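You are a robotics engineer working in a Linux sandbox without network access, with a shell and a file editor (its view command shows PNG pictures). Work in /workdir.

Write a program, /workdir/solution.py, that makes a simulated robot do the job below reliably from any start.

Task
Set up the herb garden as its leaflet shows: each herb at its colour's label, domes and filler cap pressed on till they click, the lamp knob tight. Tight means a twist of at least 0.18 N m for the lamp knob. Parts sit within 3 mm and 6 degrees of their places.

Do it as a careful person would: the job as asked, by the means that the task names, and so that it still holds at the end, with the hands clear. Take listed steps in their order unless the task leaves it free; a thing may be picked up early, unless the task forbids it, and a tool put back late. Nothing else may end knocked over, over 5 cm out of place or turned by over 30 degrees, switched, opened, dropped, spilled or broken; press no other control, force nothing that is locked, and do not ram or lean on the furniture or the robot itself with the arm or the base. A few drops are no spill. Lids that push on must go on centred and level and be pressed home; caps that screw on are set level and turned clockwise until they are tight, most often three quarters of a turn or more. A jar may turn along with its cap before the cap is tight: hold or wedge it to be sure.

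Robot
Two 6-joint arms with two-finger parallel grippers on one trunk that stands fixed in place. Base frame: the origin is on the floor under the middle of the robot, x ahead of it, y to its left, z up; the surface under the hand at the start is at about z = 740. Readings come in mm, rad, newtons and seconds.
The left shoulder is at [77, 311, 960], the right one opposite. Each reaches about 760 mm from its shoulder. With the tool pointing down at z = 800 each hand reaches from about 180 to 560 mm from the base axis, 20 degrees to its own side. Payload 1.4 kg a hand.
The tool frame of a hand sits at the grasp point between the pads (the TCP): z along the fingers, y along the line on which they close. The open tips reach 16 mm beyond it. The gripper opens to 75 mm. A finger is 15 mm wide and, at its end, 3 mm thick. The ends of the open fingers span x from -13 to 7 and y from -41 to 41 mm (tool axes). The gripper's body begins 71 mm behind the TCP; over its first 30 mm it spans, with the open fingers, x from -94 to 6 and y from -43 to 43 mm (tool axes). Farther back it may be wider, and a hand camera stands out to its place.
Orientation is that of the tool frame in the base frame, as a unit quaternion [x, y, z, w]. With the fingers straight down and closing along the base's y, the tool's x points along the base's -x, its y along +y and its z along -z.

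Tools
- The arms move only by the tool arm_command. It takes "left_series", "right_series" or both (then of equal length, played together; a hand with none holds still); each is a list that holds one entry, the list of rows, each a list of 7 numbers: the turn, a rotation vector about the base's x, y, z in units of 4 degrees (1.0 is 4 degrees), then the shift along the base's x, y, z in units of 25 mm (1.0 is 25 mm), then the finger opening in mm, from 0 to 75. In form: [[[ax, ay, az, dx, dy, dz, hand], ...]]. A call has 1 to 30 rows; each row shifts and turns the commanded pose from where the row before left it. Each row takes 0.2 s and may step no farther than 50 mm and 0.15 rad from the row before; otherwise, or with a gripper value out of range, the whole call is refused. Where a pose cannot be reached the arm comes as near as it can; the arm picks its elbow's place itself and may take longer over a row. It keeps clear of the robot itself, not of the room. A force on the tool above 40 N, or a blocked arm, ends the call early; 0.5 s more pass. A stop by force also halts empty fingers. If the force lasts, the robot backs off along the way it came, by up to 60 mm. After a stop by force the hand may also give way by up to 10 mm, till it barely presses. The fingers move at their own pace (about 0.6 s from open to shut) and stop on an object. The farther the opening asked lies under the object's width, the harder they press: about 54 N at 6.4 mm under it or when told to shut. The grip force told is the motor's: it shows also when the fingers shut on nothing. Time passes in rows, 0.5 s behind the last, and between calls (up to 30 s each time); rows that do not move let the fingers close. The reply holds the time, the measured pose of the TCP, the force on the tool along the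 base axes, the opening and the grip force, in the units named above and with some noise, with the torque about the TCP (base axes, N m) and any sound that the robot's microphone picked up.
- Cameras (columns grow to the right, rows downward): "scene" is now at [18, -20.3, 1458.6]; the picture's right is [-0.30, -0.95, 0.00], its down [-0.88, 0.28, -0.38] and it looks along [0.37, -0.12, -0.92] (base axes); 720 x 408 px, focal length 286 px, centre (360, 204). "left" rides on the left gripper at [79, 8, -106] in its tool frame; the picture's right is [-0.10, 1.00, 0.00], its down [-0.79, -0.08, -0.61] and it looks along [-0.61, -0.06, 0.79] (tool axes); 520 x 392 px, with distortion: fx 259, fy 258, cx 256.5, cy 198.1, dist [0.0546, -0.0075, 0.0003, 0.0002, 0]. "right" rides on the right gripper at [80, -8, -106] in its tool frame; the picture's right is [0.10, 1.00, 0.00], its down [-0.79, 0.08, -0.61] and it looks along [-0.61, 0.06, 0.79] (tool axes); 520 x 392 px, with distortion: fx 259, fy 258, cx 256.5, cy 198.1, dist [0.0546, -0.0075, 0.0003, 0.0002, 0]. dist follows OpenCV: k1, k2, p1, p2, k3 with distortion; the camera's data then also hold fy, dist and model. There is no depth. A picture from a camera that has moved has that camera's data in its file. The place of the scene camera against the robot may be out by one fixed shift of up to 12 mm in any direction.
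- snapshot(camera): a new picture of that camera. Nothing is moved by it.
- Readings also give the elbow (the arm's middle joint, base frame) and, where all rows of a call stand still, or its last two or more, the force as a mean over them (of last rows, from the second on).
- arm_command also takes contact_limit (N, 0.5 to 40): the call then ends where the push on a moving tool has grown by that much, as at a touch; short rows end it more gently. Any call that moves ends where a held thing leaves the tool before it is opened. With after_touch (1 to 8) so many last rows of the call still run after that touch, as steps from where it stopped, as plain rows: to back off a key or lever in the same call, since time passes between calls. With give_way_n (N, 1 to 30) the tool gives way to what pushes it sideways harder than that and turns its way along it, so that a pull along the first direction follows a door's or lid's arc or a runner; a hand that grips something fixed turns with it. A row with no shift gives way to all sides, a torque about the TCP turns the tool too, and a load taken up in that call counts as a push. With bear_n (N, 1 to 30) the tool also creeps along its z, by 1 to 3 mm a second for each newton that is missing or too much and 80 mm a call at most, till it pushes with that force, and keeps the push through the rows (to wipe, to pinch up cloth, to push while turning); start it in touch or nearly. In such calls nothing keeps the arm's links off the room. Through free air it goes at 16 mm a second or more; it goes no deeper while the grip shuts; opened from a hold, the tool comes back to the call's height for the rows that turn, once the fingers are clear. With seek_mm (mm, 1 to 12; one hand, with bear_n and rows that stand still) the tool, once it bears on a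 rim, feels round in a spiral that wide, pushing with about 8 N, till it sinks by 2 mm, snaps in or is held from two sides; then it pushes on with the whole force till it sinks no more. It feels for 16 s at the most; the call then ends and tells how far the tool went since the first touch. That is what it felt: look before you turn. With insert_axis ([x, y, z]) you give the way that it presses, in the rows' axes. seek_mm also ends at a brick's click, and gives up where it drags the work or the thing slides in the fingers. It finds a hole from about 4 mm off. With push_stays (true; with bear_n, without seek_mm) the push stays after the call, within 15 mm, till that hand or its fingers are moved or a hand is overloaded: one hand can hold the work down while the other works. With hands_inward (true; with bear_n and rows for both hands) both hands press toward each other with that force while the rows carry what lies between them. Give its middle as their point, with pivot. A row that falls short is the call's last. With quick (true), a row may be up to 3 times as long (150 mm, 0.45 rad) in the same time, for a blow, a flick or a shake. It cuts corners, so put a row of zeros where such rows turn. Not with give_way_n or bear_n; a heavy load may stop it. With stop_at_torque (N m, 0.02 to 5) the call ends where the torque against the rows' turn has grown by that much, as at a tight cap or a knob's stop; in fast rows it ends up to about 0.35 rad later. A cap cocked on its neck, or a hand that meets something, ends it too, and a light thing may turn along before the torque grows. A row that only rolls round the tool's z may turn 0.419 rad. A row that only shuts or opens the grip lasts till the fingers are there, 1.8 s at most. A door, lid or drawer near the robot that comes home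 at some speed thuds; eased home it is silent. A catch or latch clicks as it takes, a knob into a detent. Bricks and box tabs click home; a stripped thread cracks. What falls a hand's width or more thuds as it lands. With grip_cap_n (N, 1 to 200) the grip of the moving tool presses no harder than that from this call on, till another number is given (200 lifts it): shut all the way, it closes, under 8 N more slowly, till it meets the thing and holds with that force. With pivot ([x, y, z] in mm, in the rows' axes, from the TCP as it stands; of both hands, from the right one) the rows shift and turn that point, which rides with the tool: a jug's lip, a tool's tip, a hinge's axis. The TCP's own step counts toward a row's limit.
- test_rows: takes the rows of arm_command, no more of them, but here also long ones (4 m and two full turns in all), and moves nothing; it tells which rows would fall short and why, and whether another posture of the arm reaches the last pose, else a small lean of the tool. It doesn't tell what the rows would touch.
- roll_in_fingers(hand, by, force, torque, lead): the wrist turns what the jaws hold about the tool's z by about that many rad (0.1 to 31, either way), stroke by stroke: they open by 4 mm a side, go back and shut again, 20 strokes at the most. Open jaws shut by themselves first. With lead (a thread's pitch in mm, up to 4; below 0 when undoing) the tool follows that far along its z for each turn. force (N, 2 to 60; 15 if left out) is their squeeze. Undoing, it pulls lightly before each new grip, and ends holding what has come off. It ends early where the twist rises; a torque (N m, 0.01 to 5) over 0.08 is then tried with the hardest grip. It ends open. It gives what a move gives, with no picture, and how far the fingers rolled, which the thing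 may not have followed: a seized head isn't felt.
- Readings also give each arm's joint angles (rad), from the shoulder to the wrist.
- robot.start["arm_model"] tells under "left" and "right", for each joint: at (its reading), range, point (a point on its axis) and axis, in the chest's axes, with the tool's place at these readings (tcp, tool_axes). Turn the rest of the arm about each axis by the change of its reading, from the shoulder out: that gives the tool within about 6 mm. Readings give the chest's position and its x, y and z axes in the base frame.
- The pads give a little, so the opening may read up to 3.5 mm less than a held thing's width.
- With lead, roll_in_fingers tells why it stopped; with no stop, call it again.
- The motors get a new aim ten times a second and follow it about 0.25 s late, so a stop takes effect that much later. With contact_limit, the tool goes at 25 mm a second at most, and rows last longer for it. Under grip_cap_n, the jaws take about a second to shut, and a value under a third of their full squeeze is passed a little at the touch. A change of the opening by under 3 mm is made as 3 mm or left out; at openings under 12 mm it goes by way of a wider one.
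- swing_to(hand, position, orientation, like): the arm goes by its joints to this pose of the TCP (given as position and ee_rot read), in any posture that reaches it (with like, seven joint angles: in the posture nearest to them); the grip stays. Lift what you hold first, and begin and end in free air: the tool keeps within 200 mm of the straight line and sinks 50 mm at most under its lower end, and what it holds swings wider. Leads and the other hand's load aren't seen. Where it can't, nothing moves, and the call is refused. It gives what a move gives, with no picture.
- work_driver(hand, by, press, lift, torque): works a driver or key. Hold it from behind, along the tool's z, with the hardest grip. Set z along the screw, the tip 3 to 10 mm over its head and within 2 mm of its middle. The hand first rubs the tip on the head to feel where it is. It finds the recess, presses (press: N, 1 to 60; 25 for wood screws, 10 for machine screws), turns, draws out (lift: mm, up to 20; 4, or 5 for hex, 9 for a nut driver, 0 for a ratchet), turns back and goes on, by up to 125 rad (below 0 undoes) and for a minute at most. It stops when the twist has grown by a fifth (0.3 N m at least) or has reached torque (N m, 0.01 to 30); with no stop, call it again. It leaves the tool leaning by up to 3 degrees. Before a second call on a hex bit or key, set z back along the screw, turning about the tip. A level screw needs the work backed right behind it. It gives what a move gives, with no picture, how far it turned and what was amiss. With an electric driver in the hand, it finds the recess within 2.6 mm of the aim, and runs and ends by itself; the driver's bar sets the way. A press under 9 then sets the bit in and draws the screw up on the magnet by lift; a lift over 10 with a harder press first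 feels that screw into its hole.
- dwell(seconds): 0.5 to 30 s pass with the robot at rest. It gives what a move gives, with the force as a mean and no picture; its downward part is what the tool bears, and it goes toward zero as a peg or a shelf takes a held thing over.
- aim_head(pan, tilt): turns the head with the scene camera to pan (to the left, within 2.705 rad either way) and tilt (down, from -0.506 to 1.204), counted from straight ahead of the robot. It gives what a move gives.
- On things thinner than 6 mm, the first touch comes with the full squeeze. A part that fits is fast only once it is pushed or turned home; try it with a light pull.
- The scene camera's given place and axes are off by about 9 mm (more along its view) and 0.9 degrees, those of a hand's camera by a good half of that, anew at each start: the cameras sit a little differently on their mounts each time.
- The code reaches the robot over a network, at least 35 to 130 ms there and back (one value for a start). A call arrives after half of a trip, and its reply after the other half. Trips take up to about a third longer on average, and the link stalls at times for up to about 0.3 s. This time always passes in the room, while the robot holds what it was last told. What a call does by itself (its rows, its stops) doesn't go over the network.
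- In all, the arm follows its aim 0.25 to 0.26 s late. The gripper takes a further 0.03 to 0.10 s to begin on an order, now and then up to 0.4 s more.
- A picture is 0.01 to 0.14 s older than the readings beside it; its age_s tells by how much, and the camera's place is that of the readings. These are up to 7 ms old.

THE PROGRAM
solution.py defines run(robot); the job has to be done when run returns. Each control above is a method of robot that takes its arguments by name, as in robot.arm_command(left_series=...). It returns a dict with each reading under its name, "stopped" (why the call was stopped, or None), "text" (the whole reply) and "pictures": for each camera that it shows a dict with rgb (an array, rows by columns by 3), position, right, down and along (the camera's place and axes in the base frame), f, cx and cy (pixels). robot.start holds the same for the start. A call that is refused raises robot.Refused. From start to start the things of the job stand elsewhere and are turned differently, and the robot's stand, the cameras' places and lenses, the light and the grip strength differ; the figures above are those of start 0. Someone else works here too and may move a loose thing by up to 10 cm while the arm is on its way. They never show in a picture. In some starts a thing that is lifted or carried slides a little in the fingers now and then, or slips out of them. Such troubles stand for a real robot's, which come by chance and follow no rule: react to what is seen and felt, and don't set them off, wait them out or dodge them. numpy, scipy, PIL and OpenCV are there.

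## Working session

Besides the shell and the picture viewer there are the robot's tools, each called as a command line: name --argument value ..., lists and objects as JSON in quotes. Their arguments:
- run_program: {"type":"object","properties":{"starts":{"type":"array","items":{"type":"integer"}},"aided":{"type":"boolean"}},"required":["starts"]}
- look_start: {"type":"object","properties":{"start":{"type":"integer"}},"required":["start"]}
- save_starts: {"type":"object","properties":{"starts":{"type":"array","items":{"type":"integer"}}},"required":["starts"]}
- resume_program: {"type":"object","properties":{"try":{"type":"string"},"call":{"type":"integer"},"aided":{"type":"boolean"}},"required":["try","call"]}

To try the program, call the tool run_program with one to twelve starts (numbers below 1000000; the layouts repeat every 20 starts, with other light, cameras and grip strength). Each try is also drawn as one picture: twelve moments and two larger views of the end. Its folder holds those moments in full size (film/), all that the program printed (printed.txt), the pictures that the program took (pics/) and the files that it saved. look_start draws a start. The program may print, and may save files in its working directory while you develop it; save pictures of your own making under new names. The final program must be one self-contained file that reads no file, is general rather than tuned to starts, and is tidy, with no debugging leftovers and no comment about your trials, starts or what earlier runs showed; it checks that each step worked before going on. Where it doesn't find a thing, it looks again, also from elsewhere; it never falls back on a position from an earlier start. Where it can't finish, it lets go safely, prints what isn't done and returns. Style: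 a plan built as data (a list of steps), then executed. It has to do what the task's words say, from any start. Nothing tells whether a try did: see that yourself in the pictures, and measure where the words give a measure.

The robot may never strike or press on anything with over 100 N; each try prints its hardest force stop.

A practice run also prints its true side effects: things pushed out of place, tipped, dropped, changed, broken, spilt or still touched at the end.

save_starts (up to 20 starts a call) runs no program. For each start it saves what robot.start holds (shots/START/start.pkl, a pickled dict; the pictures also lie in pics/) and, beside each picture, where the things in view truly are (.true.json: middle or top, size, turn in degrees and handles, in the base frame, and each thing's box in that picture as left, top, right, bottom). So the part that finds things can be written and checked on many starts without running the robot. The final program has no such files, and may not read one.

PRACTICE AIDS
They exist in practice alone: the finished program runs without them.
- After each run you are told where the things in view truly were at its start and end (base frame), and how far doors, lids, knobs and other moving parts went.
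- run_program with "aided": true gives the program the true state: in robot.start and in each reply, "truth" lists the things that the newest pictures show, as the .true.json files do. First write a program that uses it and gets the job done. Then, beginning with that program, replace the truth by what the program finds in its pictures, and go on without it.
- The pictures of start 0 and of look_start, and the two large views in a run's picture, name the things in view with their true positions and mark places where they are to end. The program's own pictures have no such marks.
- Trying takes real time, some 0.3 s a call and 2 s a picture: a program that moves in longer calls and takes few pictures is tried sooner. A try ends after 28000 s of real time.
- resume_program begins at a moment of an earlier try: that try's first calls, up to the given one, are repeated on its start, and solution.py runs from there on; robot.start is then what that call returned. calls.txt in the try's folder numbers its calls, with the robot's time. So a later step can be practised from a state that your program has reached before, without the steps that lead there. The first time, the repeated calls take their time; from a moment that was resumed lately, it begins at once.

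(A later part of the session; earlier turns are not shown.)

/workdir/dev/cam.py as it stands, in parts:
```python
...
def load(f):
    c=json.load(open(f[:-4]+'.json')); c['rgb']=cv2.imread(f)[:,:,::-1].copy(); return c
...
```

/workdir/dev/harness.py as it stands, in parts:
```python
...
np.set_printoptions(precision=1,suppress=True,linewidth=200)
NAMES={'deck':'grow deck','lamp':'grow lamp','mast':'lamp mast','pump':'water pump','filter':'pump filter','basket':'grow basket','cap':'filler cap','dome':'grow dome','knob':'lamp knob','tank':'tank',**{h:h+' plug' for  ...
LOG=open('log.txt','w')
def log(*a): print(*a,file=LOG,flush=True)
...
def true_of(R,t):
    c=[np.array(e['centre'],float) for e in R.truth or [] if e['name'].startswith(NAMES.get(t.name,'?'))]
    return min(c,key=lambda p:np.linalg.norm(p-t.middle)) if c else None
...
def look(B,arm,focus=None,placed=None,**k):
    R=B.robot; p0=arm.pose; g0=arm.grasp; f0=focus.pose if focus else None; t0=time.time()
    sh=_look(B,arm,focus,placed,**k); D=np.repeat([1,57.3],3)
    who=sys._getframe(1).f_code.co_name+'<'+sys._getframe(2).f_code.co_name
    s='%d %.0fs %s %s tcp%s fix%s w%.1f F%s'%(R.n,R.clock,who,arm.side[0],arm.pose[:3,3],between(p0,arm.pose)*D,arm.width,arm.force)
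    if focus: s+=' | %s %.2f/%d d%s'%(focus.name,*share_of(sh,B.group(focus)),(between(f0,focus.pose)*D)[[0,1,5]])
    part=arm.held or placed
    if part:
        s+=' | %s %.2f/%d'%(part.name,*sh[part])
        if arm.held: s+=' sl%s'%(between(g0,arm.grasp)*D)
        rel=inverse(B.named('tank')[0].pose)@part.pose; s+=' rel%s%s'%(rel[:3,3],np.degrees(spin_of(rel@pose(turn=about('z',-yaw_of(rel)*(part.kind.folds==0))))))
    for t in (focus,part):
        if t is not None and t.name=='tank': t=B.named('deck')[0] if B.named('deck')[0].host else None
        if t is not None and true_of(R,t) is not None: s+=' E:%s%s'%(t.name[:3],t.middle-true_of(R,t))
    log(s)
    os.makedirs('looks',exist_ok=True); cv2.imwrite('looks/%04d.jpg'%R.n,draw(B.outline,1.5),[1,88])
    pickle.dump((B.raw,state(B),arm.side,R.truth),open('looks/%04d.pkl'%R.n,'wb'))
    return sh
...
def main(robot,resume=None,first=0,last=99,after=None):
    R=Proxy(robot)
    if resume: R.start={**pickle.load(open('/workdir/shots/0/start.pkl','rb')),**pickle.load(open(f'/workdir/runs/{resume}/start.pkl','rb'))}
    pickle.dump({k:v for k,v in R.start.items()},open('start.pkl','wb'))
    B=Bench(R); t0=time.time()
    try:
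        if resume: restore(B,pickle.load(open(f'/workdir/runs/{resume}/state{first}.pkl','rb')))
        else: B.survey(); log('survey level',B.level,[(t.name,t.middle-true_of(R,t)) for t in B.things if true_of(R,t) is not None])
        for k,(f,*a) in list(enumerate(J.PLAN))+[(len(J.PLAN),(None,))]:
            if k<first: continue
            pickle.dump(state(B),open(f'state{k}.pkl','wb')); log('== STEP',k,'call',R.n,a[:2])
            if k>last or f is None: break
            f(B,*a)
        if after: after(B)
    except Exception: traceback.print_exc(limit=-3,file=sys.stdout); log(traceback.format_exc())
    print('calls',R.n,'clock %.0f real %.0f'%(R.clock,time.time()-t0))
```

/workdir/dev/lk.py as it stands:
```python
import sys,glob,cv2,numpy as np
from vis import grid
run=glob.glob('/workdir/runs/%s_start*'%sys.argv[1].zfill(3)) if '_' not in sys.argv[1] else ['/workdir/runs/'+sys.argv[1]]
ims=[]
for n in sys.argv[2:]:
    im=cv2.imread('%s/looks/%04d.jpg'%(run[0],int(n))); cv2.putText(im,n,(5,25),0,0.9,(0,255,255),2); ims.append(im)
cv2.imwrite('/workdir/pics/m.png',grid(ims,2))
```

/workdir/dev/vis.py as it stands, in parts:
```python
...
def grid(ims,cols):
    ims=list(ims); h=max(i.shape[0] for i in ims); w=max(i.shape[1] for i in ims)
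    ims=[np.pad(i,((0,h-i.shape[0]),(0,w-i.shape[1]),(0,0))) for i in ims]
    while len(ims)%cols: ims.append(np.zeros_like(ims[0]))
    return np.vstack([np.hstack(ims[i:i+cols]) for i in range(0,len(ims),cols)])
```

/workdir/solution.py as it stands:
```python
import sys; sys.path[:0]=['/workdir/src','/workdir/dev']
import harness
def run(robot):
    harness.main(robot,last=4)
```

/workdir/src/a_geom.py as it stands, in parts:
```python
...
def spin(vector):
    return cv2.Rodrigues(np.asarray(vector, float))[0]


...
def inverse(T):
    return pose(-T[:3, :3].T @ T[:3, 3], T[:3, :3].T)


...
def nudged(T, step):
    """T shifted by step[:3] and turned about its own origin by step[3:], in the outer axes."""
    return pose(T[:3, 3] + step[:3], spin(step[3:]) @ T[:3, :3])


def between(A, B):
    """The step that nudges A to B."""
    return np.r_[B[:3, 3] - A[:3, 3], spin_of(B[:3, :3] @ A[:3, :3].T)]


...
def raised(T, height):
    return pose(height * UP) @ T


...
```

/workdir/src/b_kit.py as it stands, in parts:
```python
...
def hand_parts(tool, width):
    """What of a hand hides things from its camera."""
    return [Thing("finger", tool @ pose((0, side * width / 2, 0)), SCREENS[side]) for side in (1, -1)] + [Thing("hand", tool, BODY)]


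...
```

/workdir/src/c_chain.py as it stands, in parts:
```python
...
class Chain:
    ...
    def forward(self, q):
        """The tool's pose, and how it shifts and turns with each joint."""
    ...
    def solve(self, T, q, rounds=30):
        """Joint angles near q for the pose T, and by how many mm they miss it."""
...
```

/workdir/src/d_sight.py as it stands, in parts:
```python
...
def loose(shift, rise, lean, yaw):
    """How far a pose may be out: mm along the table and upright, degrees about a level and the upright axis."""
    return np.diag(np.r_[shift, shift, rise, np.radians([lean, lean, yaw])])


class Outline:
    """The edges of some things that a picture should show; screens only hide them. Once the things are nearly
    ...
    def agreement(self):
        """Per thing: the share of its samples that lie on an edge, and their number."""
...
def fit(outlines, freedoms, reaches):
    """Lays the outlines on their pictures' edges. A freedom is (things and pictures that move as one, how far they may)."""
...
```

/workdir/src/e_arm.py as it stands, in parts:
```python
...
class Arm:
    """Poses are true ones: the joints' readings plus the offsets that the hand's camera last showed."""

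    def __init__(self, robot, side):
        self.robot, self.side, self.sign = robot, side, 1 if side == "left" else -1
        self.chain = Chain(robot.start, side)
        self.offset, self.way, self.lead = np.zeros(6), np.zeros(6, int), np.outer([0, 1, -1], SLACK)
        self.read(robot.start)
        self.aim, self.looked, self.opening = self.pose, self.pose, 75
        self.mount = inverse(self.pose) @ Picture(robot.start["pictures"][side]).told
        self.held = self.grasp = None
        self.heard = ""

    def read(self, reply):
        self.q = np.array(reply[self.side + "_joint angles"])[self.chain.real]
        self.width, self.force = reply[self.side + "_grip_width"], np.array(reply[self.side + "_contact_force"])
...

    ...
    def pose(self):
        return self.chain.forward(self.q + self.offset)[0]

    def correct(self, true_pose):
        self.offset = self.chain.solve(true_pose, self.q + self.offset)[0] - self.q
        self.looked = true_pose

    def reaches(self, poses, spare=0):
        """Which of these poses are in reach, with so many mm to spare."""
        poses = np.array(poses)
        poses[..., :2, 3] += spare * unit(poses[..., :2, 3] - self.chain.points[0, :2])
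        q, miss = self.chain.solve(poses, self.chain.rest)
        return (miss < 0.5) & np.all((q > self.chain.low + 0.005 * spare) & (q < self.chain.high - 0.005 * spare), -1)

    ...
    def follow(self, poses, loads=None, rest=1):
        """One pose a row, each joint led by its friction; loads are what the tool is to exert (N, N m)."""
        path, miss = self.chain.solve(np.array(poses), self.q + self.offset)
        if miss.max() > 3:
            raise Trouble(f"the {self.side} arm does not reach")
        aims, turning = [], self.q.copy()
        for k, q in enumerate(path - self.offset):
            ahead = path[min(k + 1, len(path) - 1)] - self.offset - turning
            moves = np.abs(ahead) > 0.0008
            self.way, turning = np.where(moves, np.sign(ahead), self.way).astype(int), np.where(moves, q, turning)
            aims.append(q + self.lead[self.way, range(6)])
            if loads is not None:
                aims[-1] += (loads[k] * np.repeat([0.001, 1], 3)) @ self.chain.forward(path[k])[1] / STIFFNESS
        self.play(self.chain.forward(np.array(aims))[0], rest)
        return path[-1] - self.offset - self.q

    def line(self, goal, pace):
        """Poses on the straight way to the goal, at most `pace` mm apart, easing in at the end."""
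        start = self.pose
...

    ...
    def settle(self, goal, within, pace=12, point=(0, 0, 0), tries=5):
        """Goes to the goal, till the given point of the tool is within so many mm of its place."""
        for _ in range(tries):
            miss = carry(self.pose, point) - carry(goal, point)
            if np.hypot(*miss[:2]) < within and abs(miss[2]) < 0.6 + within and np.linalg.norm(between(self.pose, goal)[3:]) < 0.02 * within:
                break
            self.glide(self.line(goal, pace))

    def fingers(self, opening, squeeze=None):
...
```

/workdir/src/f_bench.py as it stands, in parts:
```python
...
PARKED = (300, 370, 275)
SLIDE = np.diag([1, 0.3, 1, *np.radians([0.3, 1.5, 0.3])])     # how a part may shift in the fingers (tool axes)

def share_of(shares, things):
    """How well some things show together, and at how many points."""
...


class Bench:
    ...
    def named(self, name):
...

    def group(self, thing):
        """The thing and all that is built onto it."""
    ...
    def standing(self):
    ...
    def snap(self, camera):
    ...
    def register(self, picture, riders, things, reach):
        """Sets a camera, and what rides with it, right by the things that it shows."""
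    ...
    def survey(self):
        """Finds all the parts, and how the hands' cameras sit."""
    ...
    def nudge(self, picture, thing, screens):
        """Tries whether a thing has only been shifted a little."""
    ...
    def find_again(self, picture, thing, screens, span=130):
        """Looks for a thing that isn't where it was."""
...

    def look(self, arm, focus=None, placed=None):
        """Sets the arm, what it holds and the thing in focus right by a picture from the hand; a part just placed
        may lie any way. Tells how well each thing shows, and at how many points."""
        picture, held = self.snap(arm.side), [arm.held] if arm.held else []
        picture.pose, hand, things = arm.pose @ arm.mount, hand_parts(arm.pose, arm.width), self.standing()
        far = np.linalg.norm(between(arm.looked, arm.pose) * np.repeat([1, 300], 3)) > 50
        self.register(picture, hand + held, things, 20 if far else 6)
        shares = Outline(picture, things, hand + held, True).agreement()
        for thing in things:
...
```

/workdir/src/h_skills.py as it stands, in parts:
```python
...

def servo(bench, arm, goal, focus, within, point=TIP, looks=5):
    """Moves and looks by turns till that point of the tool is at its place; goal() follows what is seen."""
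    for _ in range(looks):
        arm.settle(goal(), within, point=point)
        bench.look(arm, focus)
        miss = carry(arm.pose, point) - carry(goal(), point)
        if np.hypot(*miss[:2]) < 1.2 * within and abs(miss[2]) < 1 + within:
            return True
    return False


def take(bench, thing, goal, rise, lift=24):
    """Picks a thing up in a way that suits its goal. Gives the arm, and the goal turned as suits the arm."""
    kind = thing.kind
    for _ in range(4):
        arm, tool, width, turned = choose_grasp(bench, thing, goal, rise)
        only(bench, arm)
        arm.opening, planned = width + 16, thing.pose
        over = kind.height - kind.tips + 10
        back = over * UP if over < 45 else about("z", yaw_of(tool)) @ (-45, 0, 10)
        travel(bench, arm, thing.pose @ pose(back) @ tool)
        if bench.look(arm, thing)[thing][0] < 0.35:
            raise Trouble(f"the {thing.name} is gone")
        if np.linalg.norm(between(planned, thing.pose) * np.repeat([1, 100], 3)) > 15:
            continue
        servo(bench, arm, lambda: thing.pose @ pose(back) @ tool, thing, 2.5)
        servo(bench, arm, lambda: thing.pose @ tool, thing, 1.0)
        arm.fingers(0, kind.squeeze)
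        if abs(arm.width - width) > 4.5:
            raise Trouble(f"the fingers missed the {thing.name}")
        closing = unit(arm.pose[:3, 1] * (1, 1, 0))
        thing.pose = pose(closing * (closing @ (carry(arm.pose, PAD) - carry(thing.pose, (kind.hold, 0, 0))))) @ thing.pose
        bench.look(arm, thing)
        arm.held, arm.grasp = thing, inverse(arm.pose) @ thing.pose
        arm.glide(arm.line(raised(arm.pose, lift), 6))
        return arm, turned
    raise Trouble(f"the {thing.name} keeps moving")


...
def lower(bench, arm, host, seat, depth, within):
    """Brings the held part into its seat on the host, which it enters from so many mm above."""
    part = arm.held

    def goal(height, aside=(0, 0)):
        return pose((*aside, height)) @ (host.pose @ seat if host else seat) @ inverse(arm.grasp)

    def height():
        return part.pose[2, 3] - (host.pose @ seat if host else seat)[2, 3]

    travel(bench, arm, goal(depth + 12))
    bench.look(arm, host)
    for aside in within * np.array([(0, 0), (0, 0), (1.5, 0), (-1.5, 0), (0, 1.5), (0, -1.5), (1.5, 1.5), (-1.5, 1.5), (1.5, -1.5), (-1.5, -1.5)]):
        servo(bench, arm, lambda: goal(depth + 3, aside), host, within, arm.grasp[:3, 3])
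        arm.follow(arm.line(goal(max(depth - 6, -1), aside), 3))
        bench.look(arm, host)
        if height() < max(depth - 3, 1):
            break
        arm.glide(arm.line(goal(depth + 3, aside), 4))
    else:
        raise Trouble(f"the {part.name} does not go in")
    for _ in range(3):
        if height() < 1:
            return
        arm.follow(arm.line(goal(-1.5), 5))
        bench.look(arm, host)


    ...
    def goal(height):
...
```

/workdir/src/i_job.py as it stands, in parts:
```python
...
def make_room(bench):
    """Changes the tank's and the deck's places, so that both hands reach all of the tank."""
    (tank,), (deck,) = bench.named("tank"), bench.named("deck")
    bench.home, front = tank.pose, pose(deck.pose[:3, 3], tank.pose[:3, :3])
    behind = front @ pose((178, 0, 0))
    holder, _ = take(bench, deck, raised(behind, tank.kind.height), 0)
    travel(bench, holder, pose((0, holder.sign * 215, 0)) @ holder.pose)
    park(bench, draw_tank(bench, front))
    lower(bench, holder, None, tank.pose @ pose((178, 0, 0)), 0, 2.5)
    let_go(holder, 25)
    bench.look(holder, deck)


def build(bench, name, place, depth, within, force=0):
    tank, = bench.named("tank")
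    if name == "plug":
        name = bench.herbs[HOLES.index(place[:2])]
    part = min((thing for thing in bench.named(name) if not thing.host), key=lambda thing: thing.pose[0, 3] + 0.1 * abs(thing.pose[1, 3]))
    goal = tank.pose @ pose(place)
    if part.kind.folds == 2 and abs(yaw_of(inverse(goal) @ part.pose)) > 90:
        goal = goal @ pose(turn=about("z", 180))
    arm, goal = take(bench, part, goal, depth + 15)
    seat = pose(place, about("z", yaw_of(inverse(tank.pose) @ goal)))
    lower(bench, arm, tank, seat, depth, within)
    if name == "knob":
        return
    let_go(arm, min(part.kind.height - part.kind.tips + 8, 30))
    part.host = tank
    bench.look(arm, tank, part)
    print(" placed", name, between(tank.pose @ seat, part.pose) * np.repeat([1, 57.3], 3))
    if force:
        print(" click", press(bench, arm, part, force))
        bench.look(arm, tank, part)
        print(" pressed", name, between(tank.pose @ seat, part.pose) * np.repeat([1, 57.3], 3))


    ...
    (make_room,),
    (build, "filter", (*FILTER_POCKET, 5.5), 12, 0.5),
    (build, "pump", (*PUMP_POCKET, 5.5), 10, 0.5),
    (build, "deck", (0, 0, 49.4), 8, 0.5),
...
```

```bash
cd /workdir; python - <<'E'
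p='src/e_arm.py'; s=open(p).read()
s=s.replace('''"""Poses are true ones: the joints' readings plus the offsets that the hand's camera last showed."""''','''"""Poses are true ones: what the joints read, plus the error that the hand's camera last showed."""''')
s=s.replace("self.offset, self.way","self.error, self.way")
s=s.replace("return self.chain.forward(self.q + self.offset)[0]","return nudged(self.chain.forward(self.q)[0], self.error)")
s=s.replace("self.offset = self.chain.solve(true_pose, self.q + self.offset)[0] - self.q","self.error = between(self.chain.forward(self.q)[0], true_pose)")
s=s.replace('''        poses = np.array(poses)
        poses[..., :2, 3] += spare''','''        poses = self.as_read(poses)
        poses[..., :2, 3] += spare''')
s=s.replace('''    def reaches(self''','''    def as_read(self, poses):
        poses = np.array(poses)
        poses[..., :3, 3] -= self.error[:3]
        poses[..., :3, :3] = spin(-self.error[3:]) @ poses[..., :3, :3]
        return poses

    def reaches(self''')
s=s.replace("self.chain.solve(np.array(poses), self.q + self.offset)","self.chain.solve(self.as_read(poses), self.q)")
s=s.replace("enumerate(path - self.offset)","enumerate(path)").replace("len(path) - 1)] - self.offset - turning","len(path) - 1)] - turning").replace("return path[-1] - self.offset - self.q","return path[-1] - self.q")
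s=s.replace("tries=5","tries=3").replace("[3:]) < 0.02 * within","[3:]) < 0.01 + 0.01 * within")
open(p,'w').write(s)

p='src/f_bench.py'; s=open(p).read()
a=s.index('    def look(self')
s=s[:a]+'''    def regrip(self, picture, part, tool, screens):
        """Tries whether the held part has slid in the fingers."""
        was, before = part.pose, Outline(picture, [part], screens, True).agreement()[part][0]
        best = (before + 0.15, was)
        for start in (0, 4, 9) if before < 0.6 and not part.shape.clear else ():
            part.pose = raised(was, -start)
            for reaches in ((7, 5, 4), (3, 2, 2)):
                outline = Outline(picture, [part], screens, True)
                fit([outline], [([part], np.kron(np.eye(2), tool[:3, :3]) @ SLIDE)], reaches)
            best = max(best, (outline.agreement()[part][0], part.pose), key=lambda pair: pair[0])
        part.pose = best[1]

    def look(self, arm, focus=None, placed=None):
        """Sets the arm, what it holds and the thing in focus right by a picture from the hand; a part just placed
        may lie any way. Tells how well each thing shows, and at how many points."""
        picture, held, things = self.snap(arm.side), [arm.held] if arm.held else [], self.standing()
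        were = [thing.pose for thing in self.things]
        far = np.linalg.norm(between(arm.looked, arm.pose) * np.repeat([1, 300], 3)) > 50
        for reach in (16 if far else 6, 32):
            picture.pose, hand = arm.pose @ arm.mount, hand_parts(arm.pose, arm.width)
            self.register(picture, hand + held, things, reach)
            shares = Outline(picture, things, hand + held, True).agreement()
            for thing in things:
                share, count = share_of(shares, self.group(thing))
                suspect = share < 0.5 and count > 8 if thing is focus else share < 0.2 and count > 30
                if suspect and thing.kind.count and not thing.host and thing is not placed:
                    if not self.nudge(picture, thing, hand + held):
                        self.find_again(picture, thing, hand + held)
            freedoms = [([picture, *hand, *held], loose(1.5, 1.5, 0.5, 0.5))]
            if focus:
                freedoms.append((self.group(focus), loose(1.5, 0, 0, 1.5 * bool(focus.kind.folds))))
            if placed:
                freedoms.append(([placed], loose(1.5, 2, 2, 2 * bool(placed.kind.folds))))
            for reaches in ((5, 4, 3), (3, 2, 2))[not placed:]:
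                outline = Outline(picture, things + held, hand, True)
                fit([outline], freedoms, reaches)
            shares = outline.agreement()
            self.outline = outline
            if share_of(shares, things)[0] > 0.45:
                arm.correct(picture.pose @ inverse(arm.mount))
                if held:
                    self.regrip(picture, arm.held, arm.pose, things + hand)
                    arm.grasp = inverse(arm.pose) @ arm.held.pose
                return shares
            for thing, was in zip(self.things, were):
                thing.pose = was
        return dict.fromkeys(self.things, (0.0, 0))
'''
s=s.replace("SLIDE = np.diag([1, 0.3, 1, *np.radians([0.3, 1.5, 0.3])])","SLIDE = np.diag([2, 0.5, 2, *np.radians([1.0, 6.0, 1.0])])")
open(p,'w').write(s)

p='src/h_skills.py'; s=open(p).read()
s=s.replace("point=TIP, looks=5","point=TIP, looks=3").replace("< 1.2 * within and","< within + 0.3 and")
s=s.replace("        servo(bench, arm, lambda: thing.pose @ pose(back) @ tool, thing, 2.5)\n","        arm.settle(thing.pose @ pose(back) @ tool, 2.5)\n").replace("thing.pose @ tool, thing, 1.0)","thing.pose @ tool, thing, 1.2)")
s=s.replace('''        arm.follow(arm.line(goal(-1.5), 5))
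        bench.look(arm, host)
''','''        was = height()
        arm.follow(arm.line(goal(-1.5), 5))
        bench.look(arm, host)
        if height() > was - 0.5:
            return
''')
open(p,'w').write(s)
p='src/i_job.py'; s=open(p).read()
s=s.replace("(*FILTER_POCKET, 5.5), 12, 0.5","(*FILTER_POCKET, 10.5), 7, 0.6").replace("(*PUMP_POCKET, 5.5), 10, 0.5","(*PUMP_POCKET, 5.8), 10, 0.6")
s=s.replace('''    part.host = tank
    bench.look(arm, tank, part)
''','''    bench.look(arm, tank, part)
    part.host = tank
''')
s=s.replace('''        bench.look(arm, tank, part)
        print(" pressed"''','''        part.host = None
        bench.look(arm, tank, part)
        part.host = tank
        print(" pressed"''')
s=s.replace("pose(deck.pose[:3, 3], tank.pose[:3, :3])","pose(deck.pose[:3, 3] + (4, 0, 0), tank.pose[:3, :3])")
open(p,'w').write(s)
p='dev/harness.py'; s=open(p).read()
s=s.replace("'tank':'tank'","'tank':'garden tank'").replace("        if t is not None and t.name=='tank': t=B.named('deck')[0] if B.named('deck')[0].host else None\n","")
s=s.replace("t.middle-true_of(R,t))\n    log(s)","t.middle-true_of(R,t)-B.__dict__.get('E0',0))\n    import re; log(re.sub(r' +',' ',s).replace('[ ','[').replace(' ]',']').replace('-0. ','0 ').replace('. ',' ').replace('.]',']').replace('servo<','').replace('<build','').replace('<main',''))")
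s=s.replace("else: B.survey(); log('survey level',B.level,[(t.name,t.middle-true_of(R,t)) for t in B.things if true_of(R,t) is not None])","""else:
            B.survey()
            if R.truth: B.E0=np.mean([t.middle-true_of(R,t) for t in B.things if t.name in HERBS and true_of(R,t) is not None],0)
            log('survey level',B.level,B.__dict__.get('E0'))""")
s=s.replace(" w%.1f F%s'%(R.n,R.clock,who,arm.side[0],arm.pose[:3,3],between(p0,arm.pose)*D,arm.width,arm.force)"," w%.1f'%(R.n,R.clock,who,arm.side[0],arm.pose[:3,3].round(),between(p0,arm.pose)*D,arm.width)")
s=s.replace("if arm.held: s+=' sl%s'","if arm.held and np.abs(g0-arm.grasp).max()>1e-4: s+=' SLID%s'")
open(p,'w').write(s)
E
sed -i 's/last=4/last=6/' solution.py
```

```text
(no output)
```

run_program --starts '[0,3]' --aided true

```text
start 0: the program ran to its end; ended at 370 s after 299 calls; force stops 0; side effects: hg filler is still touched; picture: runs/014_start0/film.png
truly, at the start (base frame, mm): water pump middle [510.0, 265.0, 771.0], turned -90.0 degrees; pump filter middle [510.0, 191.0, 766.0], turned -90.0 degrees; grow deck middle [393.0, -40.0, 763.0], turned -90.0 degrees; grow basket middle [434.0, 265.0, 773.0], turned -90.0 degrees; basil plug middle [357.0, 118.0, 777.0], turned -90.0 degrees; grow basket middle [434.0, 191.0, 773.0], turned -90.0 degrees; dill plug middle [417.0, 118.0, 777.0], turned -90.0 degrees; grow basket middle [362.0, 265.0, 773.0], turned -90.0 degrees; thyme plug middle [477.0, 118.0, 777.0], turned -90.0 degrees; grow basket middle [362.0, 191.0, 773.0], turned -90.0 degrees; chive plug middle [537.0, 118.0, 777.0], turned -90.0 degrees; lamp mast middle [617.0, 125.0, 833.0], turned -90.0 degrees; grow lamp middle [570.0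, -280.0, 762.0], turned -90.0 degrees; filler cap middle [582.0, 265.0, 759.0], turned -90.0 degrees; grow dome middle [360.0, -215.0, 767.0], turned -90.0 degrees; grow dome middle [360.0, -297.0, 767.0], turned -90.0 degrees
truly, at the end (base frame, mm): water pump middle [397.0, -15.0, 777.0], turned -91.0 degrees; pump filter middle [397.0, -61.0, 779.0], turned -91.0 degrees; grow deck middle [397.0, -37.0, 814.0], turned -90.0 degrees; basil plug middle [357.0, 118.0, 777.0], turned -90.0 degrees; dill plug middle [417.0, 118.0, 777.0], turned -90.0 degrees; thyme plug middle [477.0, 118.0, 777.0], turned -90.0 degrees; grow basket middle [362.0, 191.0, 773.0], turned -90.0 degrees; chive plug middle [537.0, 118.0, 777.0], turned -90.0 degrees; lamp mast middle [617.0, 125.0, 833.0], turned -90.0 degrees; grow lamp middle [570.0, -280.0, 762.0], turned -90.0 degrees; filler cap middle [347.0, -41.0, 824.0], turned -106.0 degrees; grow dome middle [360.0, -215.0, 767.0], turned -90.0 degrees; grow dome middle [360.0, -297.0, 767.0], turned -90.0 degrees; grow dome middle [440.0, -215.0, 767.0], turned -90.0 degrees; grow dome middle [440.0, -297.0, 767.0], turned -90.0 degrees; garden tank middle [413.0, -37.0, 778.0], turned -90.0 degrees
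 placed filter [-0.4 -0.6  1.1 -0.3  0.5 -0.6]
 placed pump [ 0.  -0.4 -0.6  0.4 -0.2 -0.1]
 placed deck [ 3.1  4.6  2.2  0.1  0.1 -0. ]
Traceback (most recent call last):
  File "/workdir/dev/harness.py", line 74, in main
    f(B,*a)
    ~^^^^^^
  File "/workdir/src/i_job.py", line 29, in build
    lower(bench, arm, tank, seat, depth, within)
    ~~~~~^^^^^^^^^^^^^^^^^^^^^^^^^^^^^^^^^^^^^^^
  File "/workdir/src/h_skills.py", line 86, in lower
    raise Trouble(f"the {part.name} does not go in")
e_arm.Trouble: the cap does not go in
calls 299 clock 370 real 635

start 3: the program ran to its end; ended at 421 s after 362 calls; force stops 0; side effects: hg filler is still touched; picture: runs/014_start3/film.png
truly, at the start (base frame, mm): water pump middle [510.0, 265.0, 771.0], turned -90.0 degrees; pump filter middle [510.0, 191.0, 766.0], turned -90.0 degrees; grow deck middle [393.0, -40.0, 763.0], turned -90.0 degrees; grow basket middle [434.0, 265.0, 773.0], turned -90.0 degrees; basil plug middle [357.0, 118.0, 777.0], turned -90.0 degrees; grow basket middle [434.0, 191.0, 773.0], turned -90.0 degrees; dill plug middle [417.0, 118.0, 777.0], turned -90.0 degrees; grow basket middle [362.0, 265.0, 773.0], turned -90.0 degrees; thyme plug middle [477.0, 118.0, 777.0], turned -90.0 degrees; grow basket middle [362.0, 191.0, 773.0], turned -90.0 degrees; chive plug middle [537.0, 118.0, 777.0], turned -90.0 degrees; lamp mast middle [617.0, 125.0, 833.0], turned -90.0 degrees; grow lamp middle [570.0, -280.0, 762.0], turned -90.0 degrees; filler cap middle [582.0, 265.0, 759.0], turned -90.0 degrees; grow dome middle [360.0, -215.0, 767.0], turned -90.0 degrees; grow dome middle [360.0, -297.0, 767.0], turned -90.0 degrees
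truly, at the end (base frame, mm): water pump middle [402.0, -17.0, 777.0], turned -91.0 degrees; pump filter middle [401.0, -63.0, 775.0], turned -91.0 degrees; grow deck middle [401.0, -39.0, 814.0], turned -91.0 degrees; basil plug middle [357.0, 118.0, 777.0], turned -90.0 degrees; grow basket middle [434.0, 191.0, 773.0], turned -90.0 degrees; dill plug middle [417.0, 118.0, 777.0], turned -90.0 degrees; grow basket middle [362.0, 191.0, 773.0], turned -90.0 degrees; lamp mast middle [617.0, 125.0, 833.0], turned -90.0 degrees; grow lamp middle [570.0, -280.0, 762.0], turned -90.0 degrees; filler cap middle [350.0, -42.0, 824.0], turned -120.0 degrees; grow dome middle [360.0, -215.0, 767.0], turned -90.0 degrees; grow dome middle [360.0, -297.0, 767.0], turned -90.0 degrees; grow dome middle [440.0, -215.0, 767.0], turned -90.0 degrees; grow dome middle [440.0, -297.0, 767.0], turned -90.0 degrees; garden tank middle [416.0, -39.0, 778.0], turned -91.0 degrees; brown board middle [492.0, -40.0, 753.0], turned -90.0 degrees
 placed filter [ 0.1 -0.8 -2.8 -0.2  0.2 -0.6]
 placed pump [ 0.7 -0.7 -0.8  0.2  0.1  0.2]
 placed deck [3.1 4.2 2.4 0.1 0.1 0.1]
Traceback (most recent call last):
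  File "/workdir/dev/harness.py", line 74, in main
    f(B,*a)
    ~^^^^^^
  File "/workdir/src/i_job.py", line 29, in build
    lower(bench, arm, tank, seat, depth, within)
    ~~~~~^^^^^^^^^^^^^^^^^^^^^^^^^^^^^^^^^^^^^^^
  File "/workdir/src/h_skills.py", line 86, in lower
    raise Trouble(f"the {part.name} does not go in")
e_arm.Trouble: the cap does not go in
calls 362 clock 421 real 771
```

```bash
cd /workdir; awk '/STEP 3/,0' runs/014_start0/log.txt | cut -c1-220 | head -70
```

```text
== STEP 3 call 129 ['deck', (0, 0, 49.4)]
132 202s take r tcp[576 -40 814] fix[-1.1 0 1.4 0 -0.1 -0.1] w27.6 | deck 0.86/612 d[-1.3 -0.4 -0.2] E:dec[0 -0.7 3.9]
137 207s take r tcp[573 -40 776] fix[0.5 0.1 -0.5 0 -0.3 0] w27.6 | deck 0.79/528 d[0.3 0.4 -0.1] E:dec[0.3 -0.3 3.9]
139 209s take r tcp[574 -41 776] fix[0.2 -0.6 -0.2 0.1 0 -0] w9.6 | deck 0.77/523 d[0.1 -0.3 -0.1] E:dec[0.4 0 2.9]
142 215s lower r tcp[394 -38 847] fix[-1.1 2 -0.1 0.5 0.1 0.1] w9.6 | tank 0.56/407 d[-0.2 0 -0.1] | deck 0.65/994 rel[-3.2 0.7 71.5][0.1 0.7 0.5] E:dec[-0.4 0.1 3.5]
146 219s lower r tcp[396 -38 837] fix[-0.3 1.9 2.2 -0.1 0.5 0.2] w9.6 | tank 0.50/385 d[-1.7 -2.3 0.2] | deck 0.67/955 rel[0.8 2.3 61.7][-0.3 0.6 0.1] E:dec[-0.2 0.5 5.7]
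150 222s lower r tcp[394 -42 836] fix[-0.4 -0.2 0 0 -0.1 0.1] w9.6 | tank 0.42/391 d[-0.6 -1 0.1] | deck 0.65/955 rel[-0.4 0 60.2][-0.1 -0.1 0.1] E:dec[-0.2 0.1 5.2]
152 224s lower r tcp[394 -42 835] fix[-0.4 -1.1 0.5 0.1 -0.1 0.1] w9.6 | tank 0.43/386 d[-0.4 -0.8 0.1] | deck 0.48/954 SLID[-0.3 -0.5 0.4 0.3 -0.2 -0.3] rel[0.4 -0.5 58.9][-0.5 -0.4 0.2] E:dec[-0.9 -1.1 4.9]
156 228s lower r tcp[394 -42 835] fix[-0.5 -0.4 -0.2 0.1 0.1 0] w9.6 | tank 0.44/388 d[-0.2 -0.4 0] | deck 0.72/955 rel[0.1 0.3 59.6][0 0.2 0.1] E:dec[-0.2 -1.9 4.6]
158 230s lower r tcp[396 -39 829] fix[1.1 0.6 -1.4 0 -0.5 -0.3] w9.6 | tank 0.50/389 d[-0.9 -0.7 -0.2] | deck 0.71/959 rel[4 4.6 53.1][1 -1.1 -0.2] E:dec[-0.6 -0.6 3.1]
160 232s lower r tcp[395 -39 829] fix[-0.3 0.4 1 0 0 0.1] w9.6 | tank 0.47/356 d[0.1 0.2 -0.1] | deck 0.70/960 rel[2.9 4 53][0.9 -0.7 0.3] E:dec[-0.5 -0.9 4]
163 236s build r tcp[399 -37 853] fix[-0.3 -1 -0.3 -0.2 0.2 0] w20.5 | tank 0.67/72 d[-0.3 -0.8 0.3] | deck 0.80/795 rel[3.1 4.6 51.6][0.1 0.1 -0] E:dec[-0.3 -0.9 4.6]
== STEP 4 call 163 ['cap', (-44, 0, 55.2)]
166 247s take l tcp[580 269 802] fix[-0.4 3.1 5.4 0.1 -0.5 0.2] w41.6 | cap 0.93/45 d[0.5 0.1 0] E:cap[1.5 0.7 0]
171 252s take l tcp[580 264 768] fix[0.6 0.4 -0.3 0.2 0 -0] w41.6 | cap 0.61/58 d[0.9 0.3 0] E:cap[2.3 1 0]
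175 255s take l tcp[583 262 773] fix[0 -2.3 -0.8 -0.1 0.5 -0.6] w41.6 | cap 0.67/56 d[0.3 0.2 0] E:cap[2.6 1.3 0]
179 259s take l tcp[583 265 773] fix[0 -0.3 0.7 0 -0.1 0.1] w41.6 | cap 0.67/57 d[0.1 -0.1 0] E:cap[2.7 1.1 0]
181 261s take l tcp[583 264 772] fix[0.7 -0.5 -0.8 -0.2 -0.1 -0] w25.0 | cap 0.68/37 d[0.8 -1.1 0] E:cap[3.5 0 0]
184 270s lower l tcp[346 -41 865] fix[-0.2 -0.1 -3.2 0 0.3 0.8] w25.0 | tank 0.71/922 d[0 0.5 -0] | cap 0.18/38 SLID[1.1 0.4 0.1 0 0 0] rel[-46.8 1 92.9][0.2 0.3 0] E:cap[1.9 -0.8 -1.1]
188 274s lower l tcp[349 -43 839] fix[-1.1 -0.3 -1.3 0.1 0.1 -0.1] w25.0 | tank 0.67/993 d[0.1 0 0] | cap 0.89/39 rel[-44.1 -1.5 67.1][0 0.1 -0] E:cap[1.6 -1.3 -0.9]
191 276s lower l tcp[349 -43 837] fix[-0.2 -0.2 0.8 0 0 -0.1] w25.0 | tank 0.66/989 d[0 0 -0] | cap 0.93/39 rel[-44.1 -0.6 65.3][-0.2 -0.1 0] E:cap[1.6 -1.4 -0.7]
193 278s lower l tcp[349 -43 834] fix[0.3 -0.9 1 -0.2 -0.1 -0.1] w25.0 | tank 0.64/1007 d[0 0 0] | cap 0.67/39 rel[-43.7 -0.9 62.1][-0.4 -0.3 0] E:cap[2 -0.7 -0.9]
198 282s lower l tcp[348 -41 835] fix[-0.2 0.4 -0.7 0.1 0 0.1] w25.0 | tank 0.64/993 d[-0.1 0 -0.1] | cap 0.73/35 rel[-44.8 1.2 62.7][0.3 0.1 0] E:cap[1.9 -0.7 -1.3]
202 286s lower l tcp[348 -42 835] fix[0.3 -0.3 0.1 0 0 -0] w25.0 | tank 0.64/996 d[0.1 0 0] | cap 0.73/35 rel[-44.6 0.5 62.6][0.2 0.2 0] E:cap[2.2 -1.4 -1.4]
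206 289s lower l tcp[349 -41 836] fix[0.4 0.7 0.1 0.1 0 0] w25.0 | tank 0.65/995 d[0 0 -0] | cap 0.90/39 rel[-43.7 0.8 63.7][0.1 -0.1 -0] E:cap[2.1 -1 -1.3]
208 291s lower l tcp[349 -41 834] fix[0.5 0.7 0.4 0 0 0.1] w25.0 | tank 0.64/993 d[-0.1 0 -0] | cap 0.65/39 rel[-43.8 1.1 62][0.2 -0.1 -0] E:cap[1.8 -0.7 -1]
213 295s lower l tcp[349 -42 834] fix[-0.1 0.1 -0.8 0.1 0.1 -0] w25.0 | tank 0.65/997 d[0.1 0 0] | cap 0.66/39 rel[-43.7 0.4 62.3][0.1 0.1 0] E:cap[2 -1.4 -0.7]
215 296s lower l tcp[349 -42 836] fix[-0.1 0.1 -0.5 0.1 0 0] w25.0 | tank 0.66/998 d[0 0 -0] | cap 0.94/39 rel[-43.5 0.2 64.3][0.1 0.1 0] E:cap[1.2 -0.7 -0.7]
217 298s lower l tcp[350 -43 834] fix[0.2 -0.3 1.1 -0.1 -0.1 0] w25.0 | tank 0.64/1011 d[0 0 0] | cap 0.68/39 rel[-42.8 -1.3 62.1][-0.4 -0.2 0] E:cap[1.9 -1.1 -0.9]
222 303s lower l tcp[348 -40 837] fix[0 0.1 -0.4 0 0.1 0.1] w25.0 | tank 0.65/976 d[-0.1 0 -0.1] | cap 0.91/39 rel[-45.2 1.6 64.6][0.1 0.1 0] E:cap[1.5 -1.2 -1.4]
226 306s lower l tcp[347 -42 836] fix[-1.2 -0.8 -0.2 0 0 -0.3] w25.0 | tank 0.64/992 d[0.1 0 0] | cap 0.88/39 rel[-45.8 0 63.5][0 0 0] E:cap[1.9 -0.8 -1.5]
230 309s lower l tcp[348 -43 837] fix[0 -0.6 0.2 -0.1 -0.1 0.1] w25.0 | tank 0.65/997 d[0.1 0 0] | cap 0.90/39 rel[-44.9 -1.2 64.6][-0.2 -0.1 0] E:cap[1.9 -1.1 -1.4]
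232 311s lower l tcp[349 -44 834] fix[0.1 0.5 0 0 0 0.1] w25.0 | tank 0.63/1003 d[0 0 0] | cap 0.69/38 rel[-44.4 -1.7 62][-0.3 -0.1 -0] E:cap[1.3 -1.5 -1]
235 313s lower l tcp[349 -41 835] fix[-0.6 -0.2 -0.4 0.1 0 -0.2] w25.0 | tank 0.65/991 d[-0.1 0 -0.1] | cap 0.86/39 rel[-44.4 0.6 63.3][0 0.1 0] E:cap[1.3 -1.3 -0.7]
237 315s lower l tcp[351 -43 834] fix[0.5 0.9 0.3 0.1 0.1 0.2] w25.0 | tank 0.64/1011 d[0.1 0 0.1] | cap 0.71/39 rel[-42.1 -1.4 62][-0.4 -0.5 0] E:cap[1.7 -1.3 -1]
242 320s lower l tcp[350 -44 837] fix[0 -0.8 -0.2 0 -0.1 -0.1] w25.0 | tank 0.65/1002 d[0 0 0] | cap 0.89/39 rel[-43 -2 65.2][-0.3 -0.2 0] E:cap[1.8 -0.8 -0.8]
246 323s lower l tcp[349 -43 837] fix[0.9 0.3 0.4 -0.1 0 0.2] w25.0 | tank 0.66/998 d[0 0 -0] | cap 0.95/39 rel[-43.7 -0.8 64.9][0 0 -0] E:cap[2.1 -0.7 -1.1]
248 325s lower l tcp[350 -43 834] fix[-0.5 0.3 0.3 0 0.1 -0.1] w25.0 | tank 0.64/1010 d[0 0 0] | cap 0.69/38 rel[-43.2 -1.4 62][-0.3 -0.2 0] E:cap[1.5 -1.2 -1]
253 329s lower l tcp[349 -42 836] fix[-0.8 -1.2 -0.5 0 0 -0.3] w25.0 | tank 0.65/1000 d[0 0 -0] | cap 0.91/39 rel[-43.5 -0.5 63.8][-0.1 -0.1 0] E:cap[2.2 -1.3 -1.2]
257 333s lower l tcp[351 -41 837] fix[-0.1 0.5 -0.3 0.1 0.1 0.1] w25.0 | tank 0.66/994 d[-0.1 0 -0] | cap 0.86/39 rel[-42.4 0.8 65.3][-0.1 -0.1 0] E:cap[1.3 -1 -0.7]
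261 336s lower l tcp[351 -41 836] fix[1.2 0.9 -0.2 0 0 0.1] w25.0 | tank 0.65/1001 d[0 0 0] | cap 0.86/39 rel[-41.7 0.8 63.8][0 -0.1 0] E:cap[1.9 -1.1 -1.2]
263 338s lower l tcp[352 -43 834] fix[0.9 0.3 1 -0.1 -0.1 0.1] w25.0 | tank 0.65/1014 d[0.1 0 0] | cap 0.76/39 rel[-40.5 -0.6 62][-0.3 -0.4 0] E:cap[2.2 -1.5 -1]
268 343s lower l tcp[347 -41 835] fix[-0.4 -0.7 0.1 0 -0.1 -0.1] w25.0 | tank 0.64/983 d[-0.1 0 -0.1] | cap 0.88/39 rel[-46.2 1.3 63.1][0.1 0.2 0] E:cap[1.6 -0.5 -0.9]
272 346s lower l tcp[348 -42 836] fix[-0.5 -0.2 0 0 0 -0] w25.0 | tank 0.65/990 d[0 0 0] | cap 0.92/39 rel[-44.4 0.2 64.5][0 -0.1 0] E:cap[1.3 -0.6 -1.5]
274 348s lower l tcp[349 -43 834] fix[-0.3 0.2 0 0.1 0.1 0.1] w25.0 | tank 0.64/1010 d[0.1 0 0] | cap 0.67/39 rel[-43.4 -1.1 62][-0.3 -0.4 0] E:cap[1.3 -0.9 -1]
279 353s lower l tcp[350 -44 836] fix[0.3 0 -0.6 0 0 -0] w25.0 | tank 0.65/1008 d[0.1 0 0] | cap 0.91/39 rel[-42.8 -1.6 63.6][-0.1 -0.2 0] E:cap[2 -1.5 -1.4]
283 356s lower l tcp[348 -41 838] fix[0.1 0.4 -0.4 0 0.1 0] w25.0 | tank 0.67/982 d[-0.2 0.1 -0] | cap 0.95/39 rel[-45.3 0.9 65.6][0.2 0.2 0] E:cap[1.4 -1 -1.4]
287 359s lower l tcp[349 -42 836] fix[-0.3 -0.2 0.1 0 0 0] w25.0 | tank 0.65/991 d[0.1 0 0] | cap 0.91/39 rel[-44.5 -0.1 64.3][0 0.1 0] E:cap[1.3 -0.9 -1.7]
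289 361s lower l tcp[351 -44 834] fix[0.5 -0.4 0.9 -0.1 -0.1 -0.1] w25.0 | tank 0.64/1017 d[0.1 -0.1 0] | cap 0.72/38 rel[-42.2 -2.2 62][-0.3 -0.3 0] E:cap[1.6 -1.1 -1]
294 366s lower l tcp[347 -41 836] fix[0.5 0.8 -0.7 0.1 0.1 0.2] w25.0 | tank 0.65/984 d[-0.2 0 -0.1] | cap 0.91/39 rel[-46.2 1.5 63.5][0.4 0.4 0] E:cap[1.5 -1.5 -1.5]
296 367s lower l tcp[349 -43 836] fix[0.1 0.3 0.2 0 0 0] w25.0 | tank 0.65/996 d[0.1 0.1 0] | cap 0.93/39 rel[-44.5 -0.7 64.3][-0.1 0.1 -0] E:cap[1.3 -0.5 -1.7]
298 369s lower l tcp[349 -44 834] fix[0.5 0.1 0.6 -0.1 -0.1 0] w25.0 | tank 0.63/1011 d[0.1 0 0] | cap 0.70/39 rel[-43.8 -1.7 62][-0.3 -0.3 0] E:cap[2 -0.6 -1]
Traceback (most recent call last):
  File "/workdir/dev/harness.py", line 74, in main
    f(B,*a)
    ~^^^^^^
  File "/workdir/src/i_job.py", line 29, in build
    lower(bench, arm, tank, seat, depth, within)
    ~~~~~^^^^^^^^^^^^^^^^^^^^^^^^^^^^^^^^^^^^^^^
  File "/workdir/src/h_skills.py", line 86, in lower
    raise Trouble(f"the {part.name} does not go in")
e_arm.Trouble: the cap does not go in
```

```bash
cd /workdir/dev; cat > zm.py <<'E'
import sys,glob,pickle,cv2,numpy as np
from vis import grid
# zm.py run x y w h zoom n...
run=glob.glob('/workdir/runs/%s*'%sys.argv[1])[0]; x,y,w,h,z=map(int,sys.argv[2:7]); ims=[];ov=[]
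for n in sys.argv[7:]:
    raw=np.asarray(pickle.load(open('%s/looks/%04d.pkl'%(run,int(n)),'rb'))[0]['rgb'])[::-1,::-1,::-1]
    im=cv2.resize(raw[y:y+h,x:x+w],None,fx=z,fy=z,interpolation=cv2.INTER_CUBIC); im=(255*(im/255)**0.7).astype(np.uint8); cv2.putText(im,n,(5,25),0,0.8,(0,255,255),2); ims.append(im)
    o=cv2.imread('%s/looks/%04d.jpg'%(run,int(n))); ov.append(cv2.resize(o[int(y*1.5):int((y+h)*1.5),int(x*1.5):int((x+w)*1.5)],im.shape[1::-1],interpolation=cv2.INTER_CUBIC))
cv2.imwrite('/workdir/pics/m.png',grid(ims+ov,len(ims)))
E
python zm.py 014_start0 210 170 100 110 4 179 184 191 237; cp ../pics/m.png ../pics/s.png; python lk.py 014_start0 142 146 160 163
```

```text
(no output)
```

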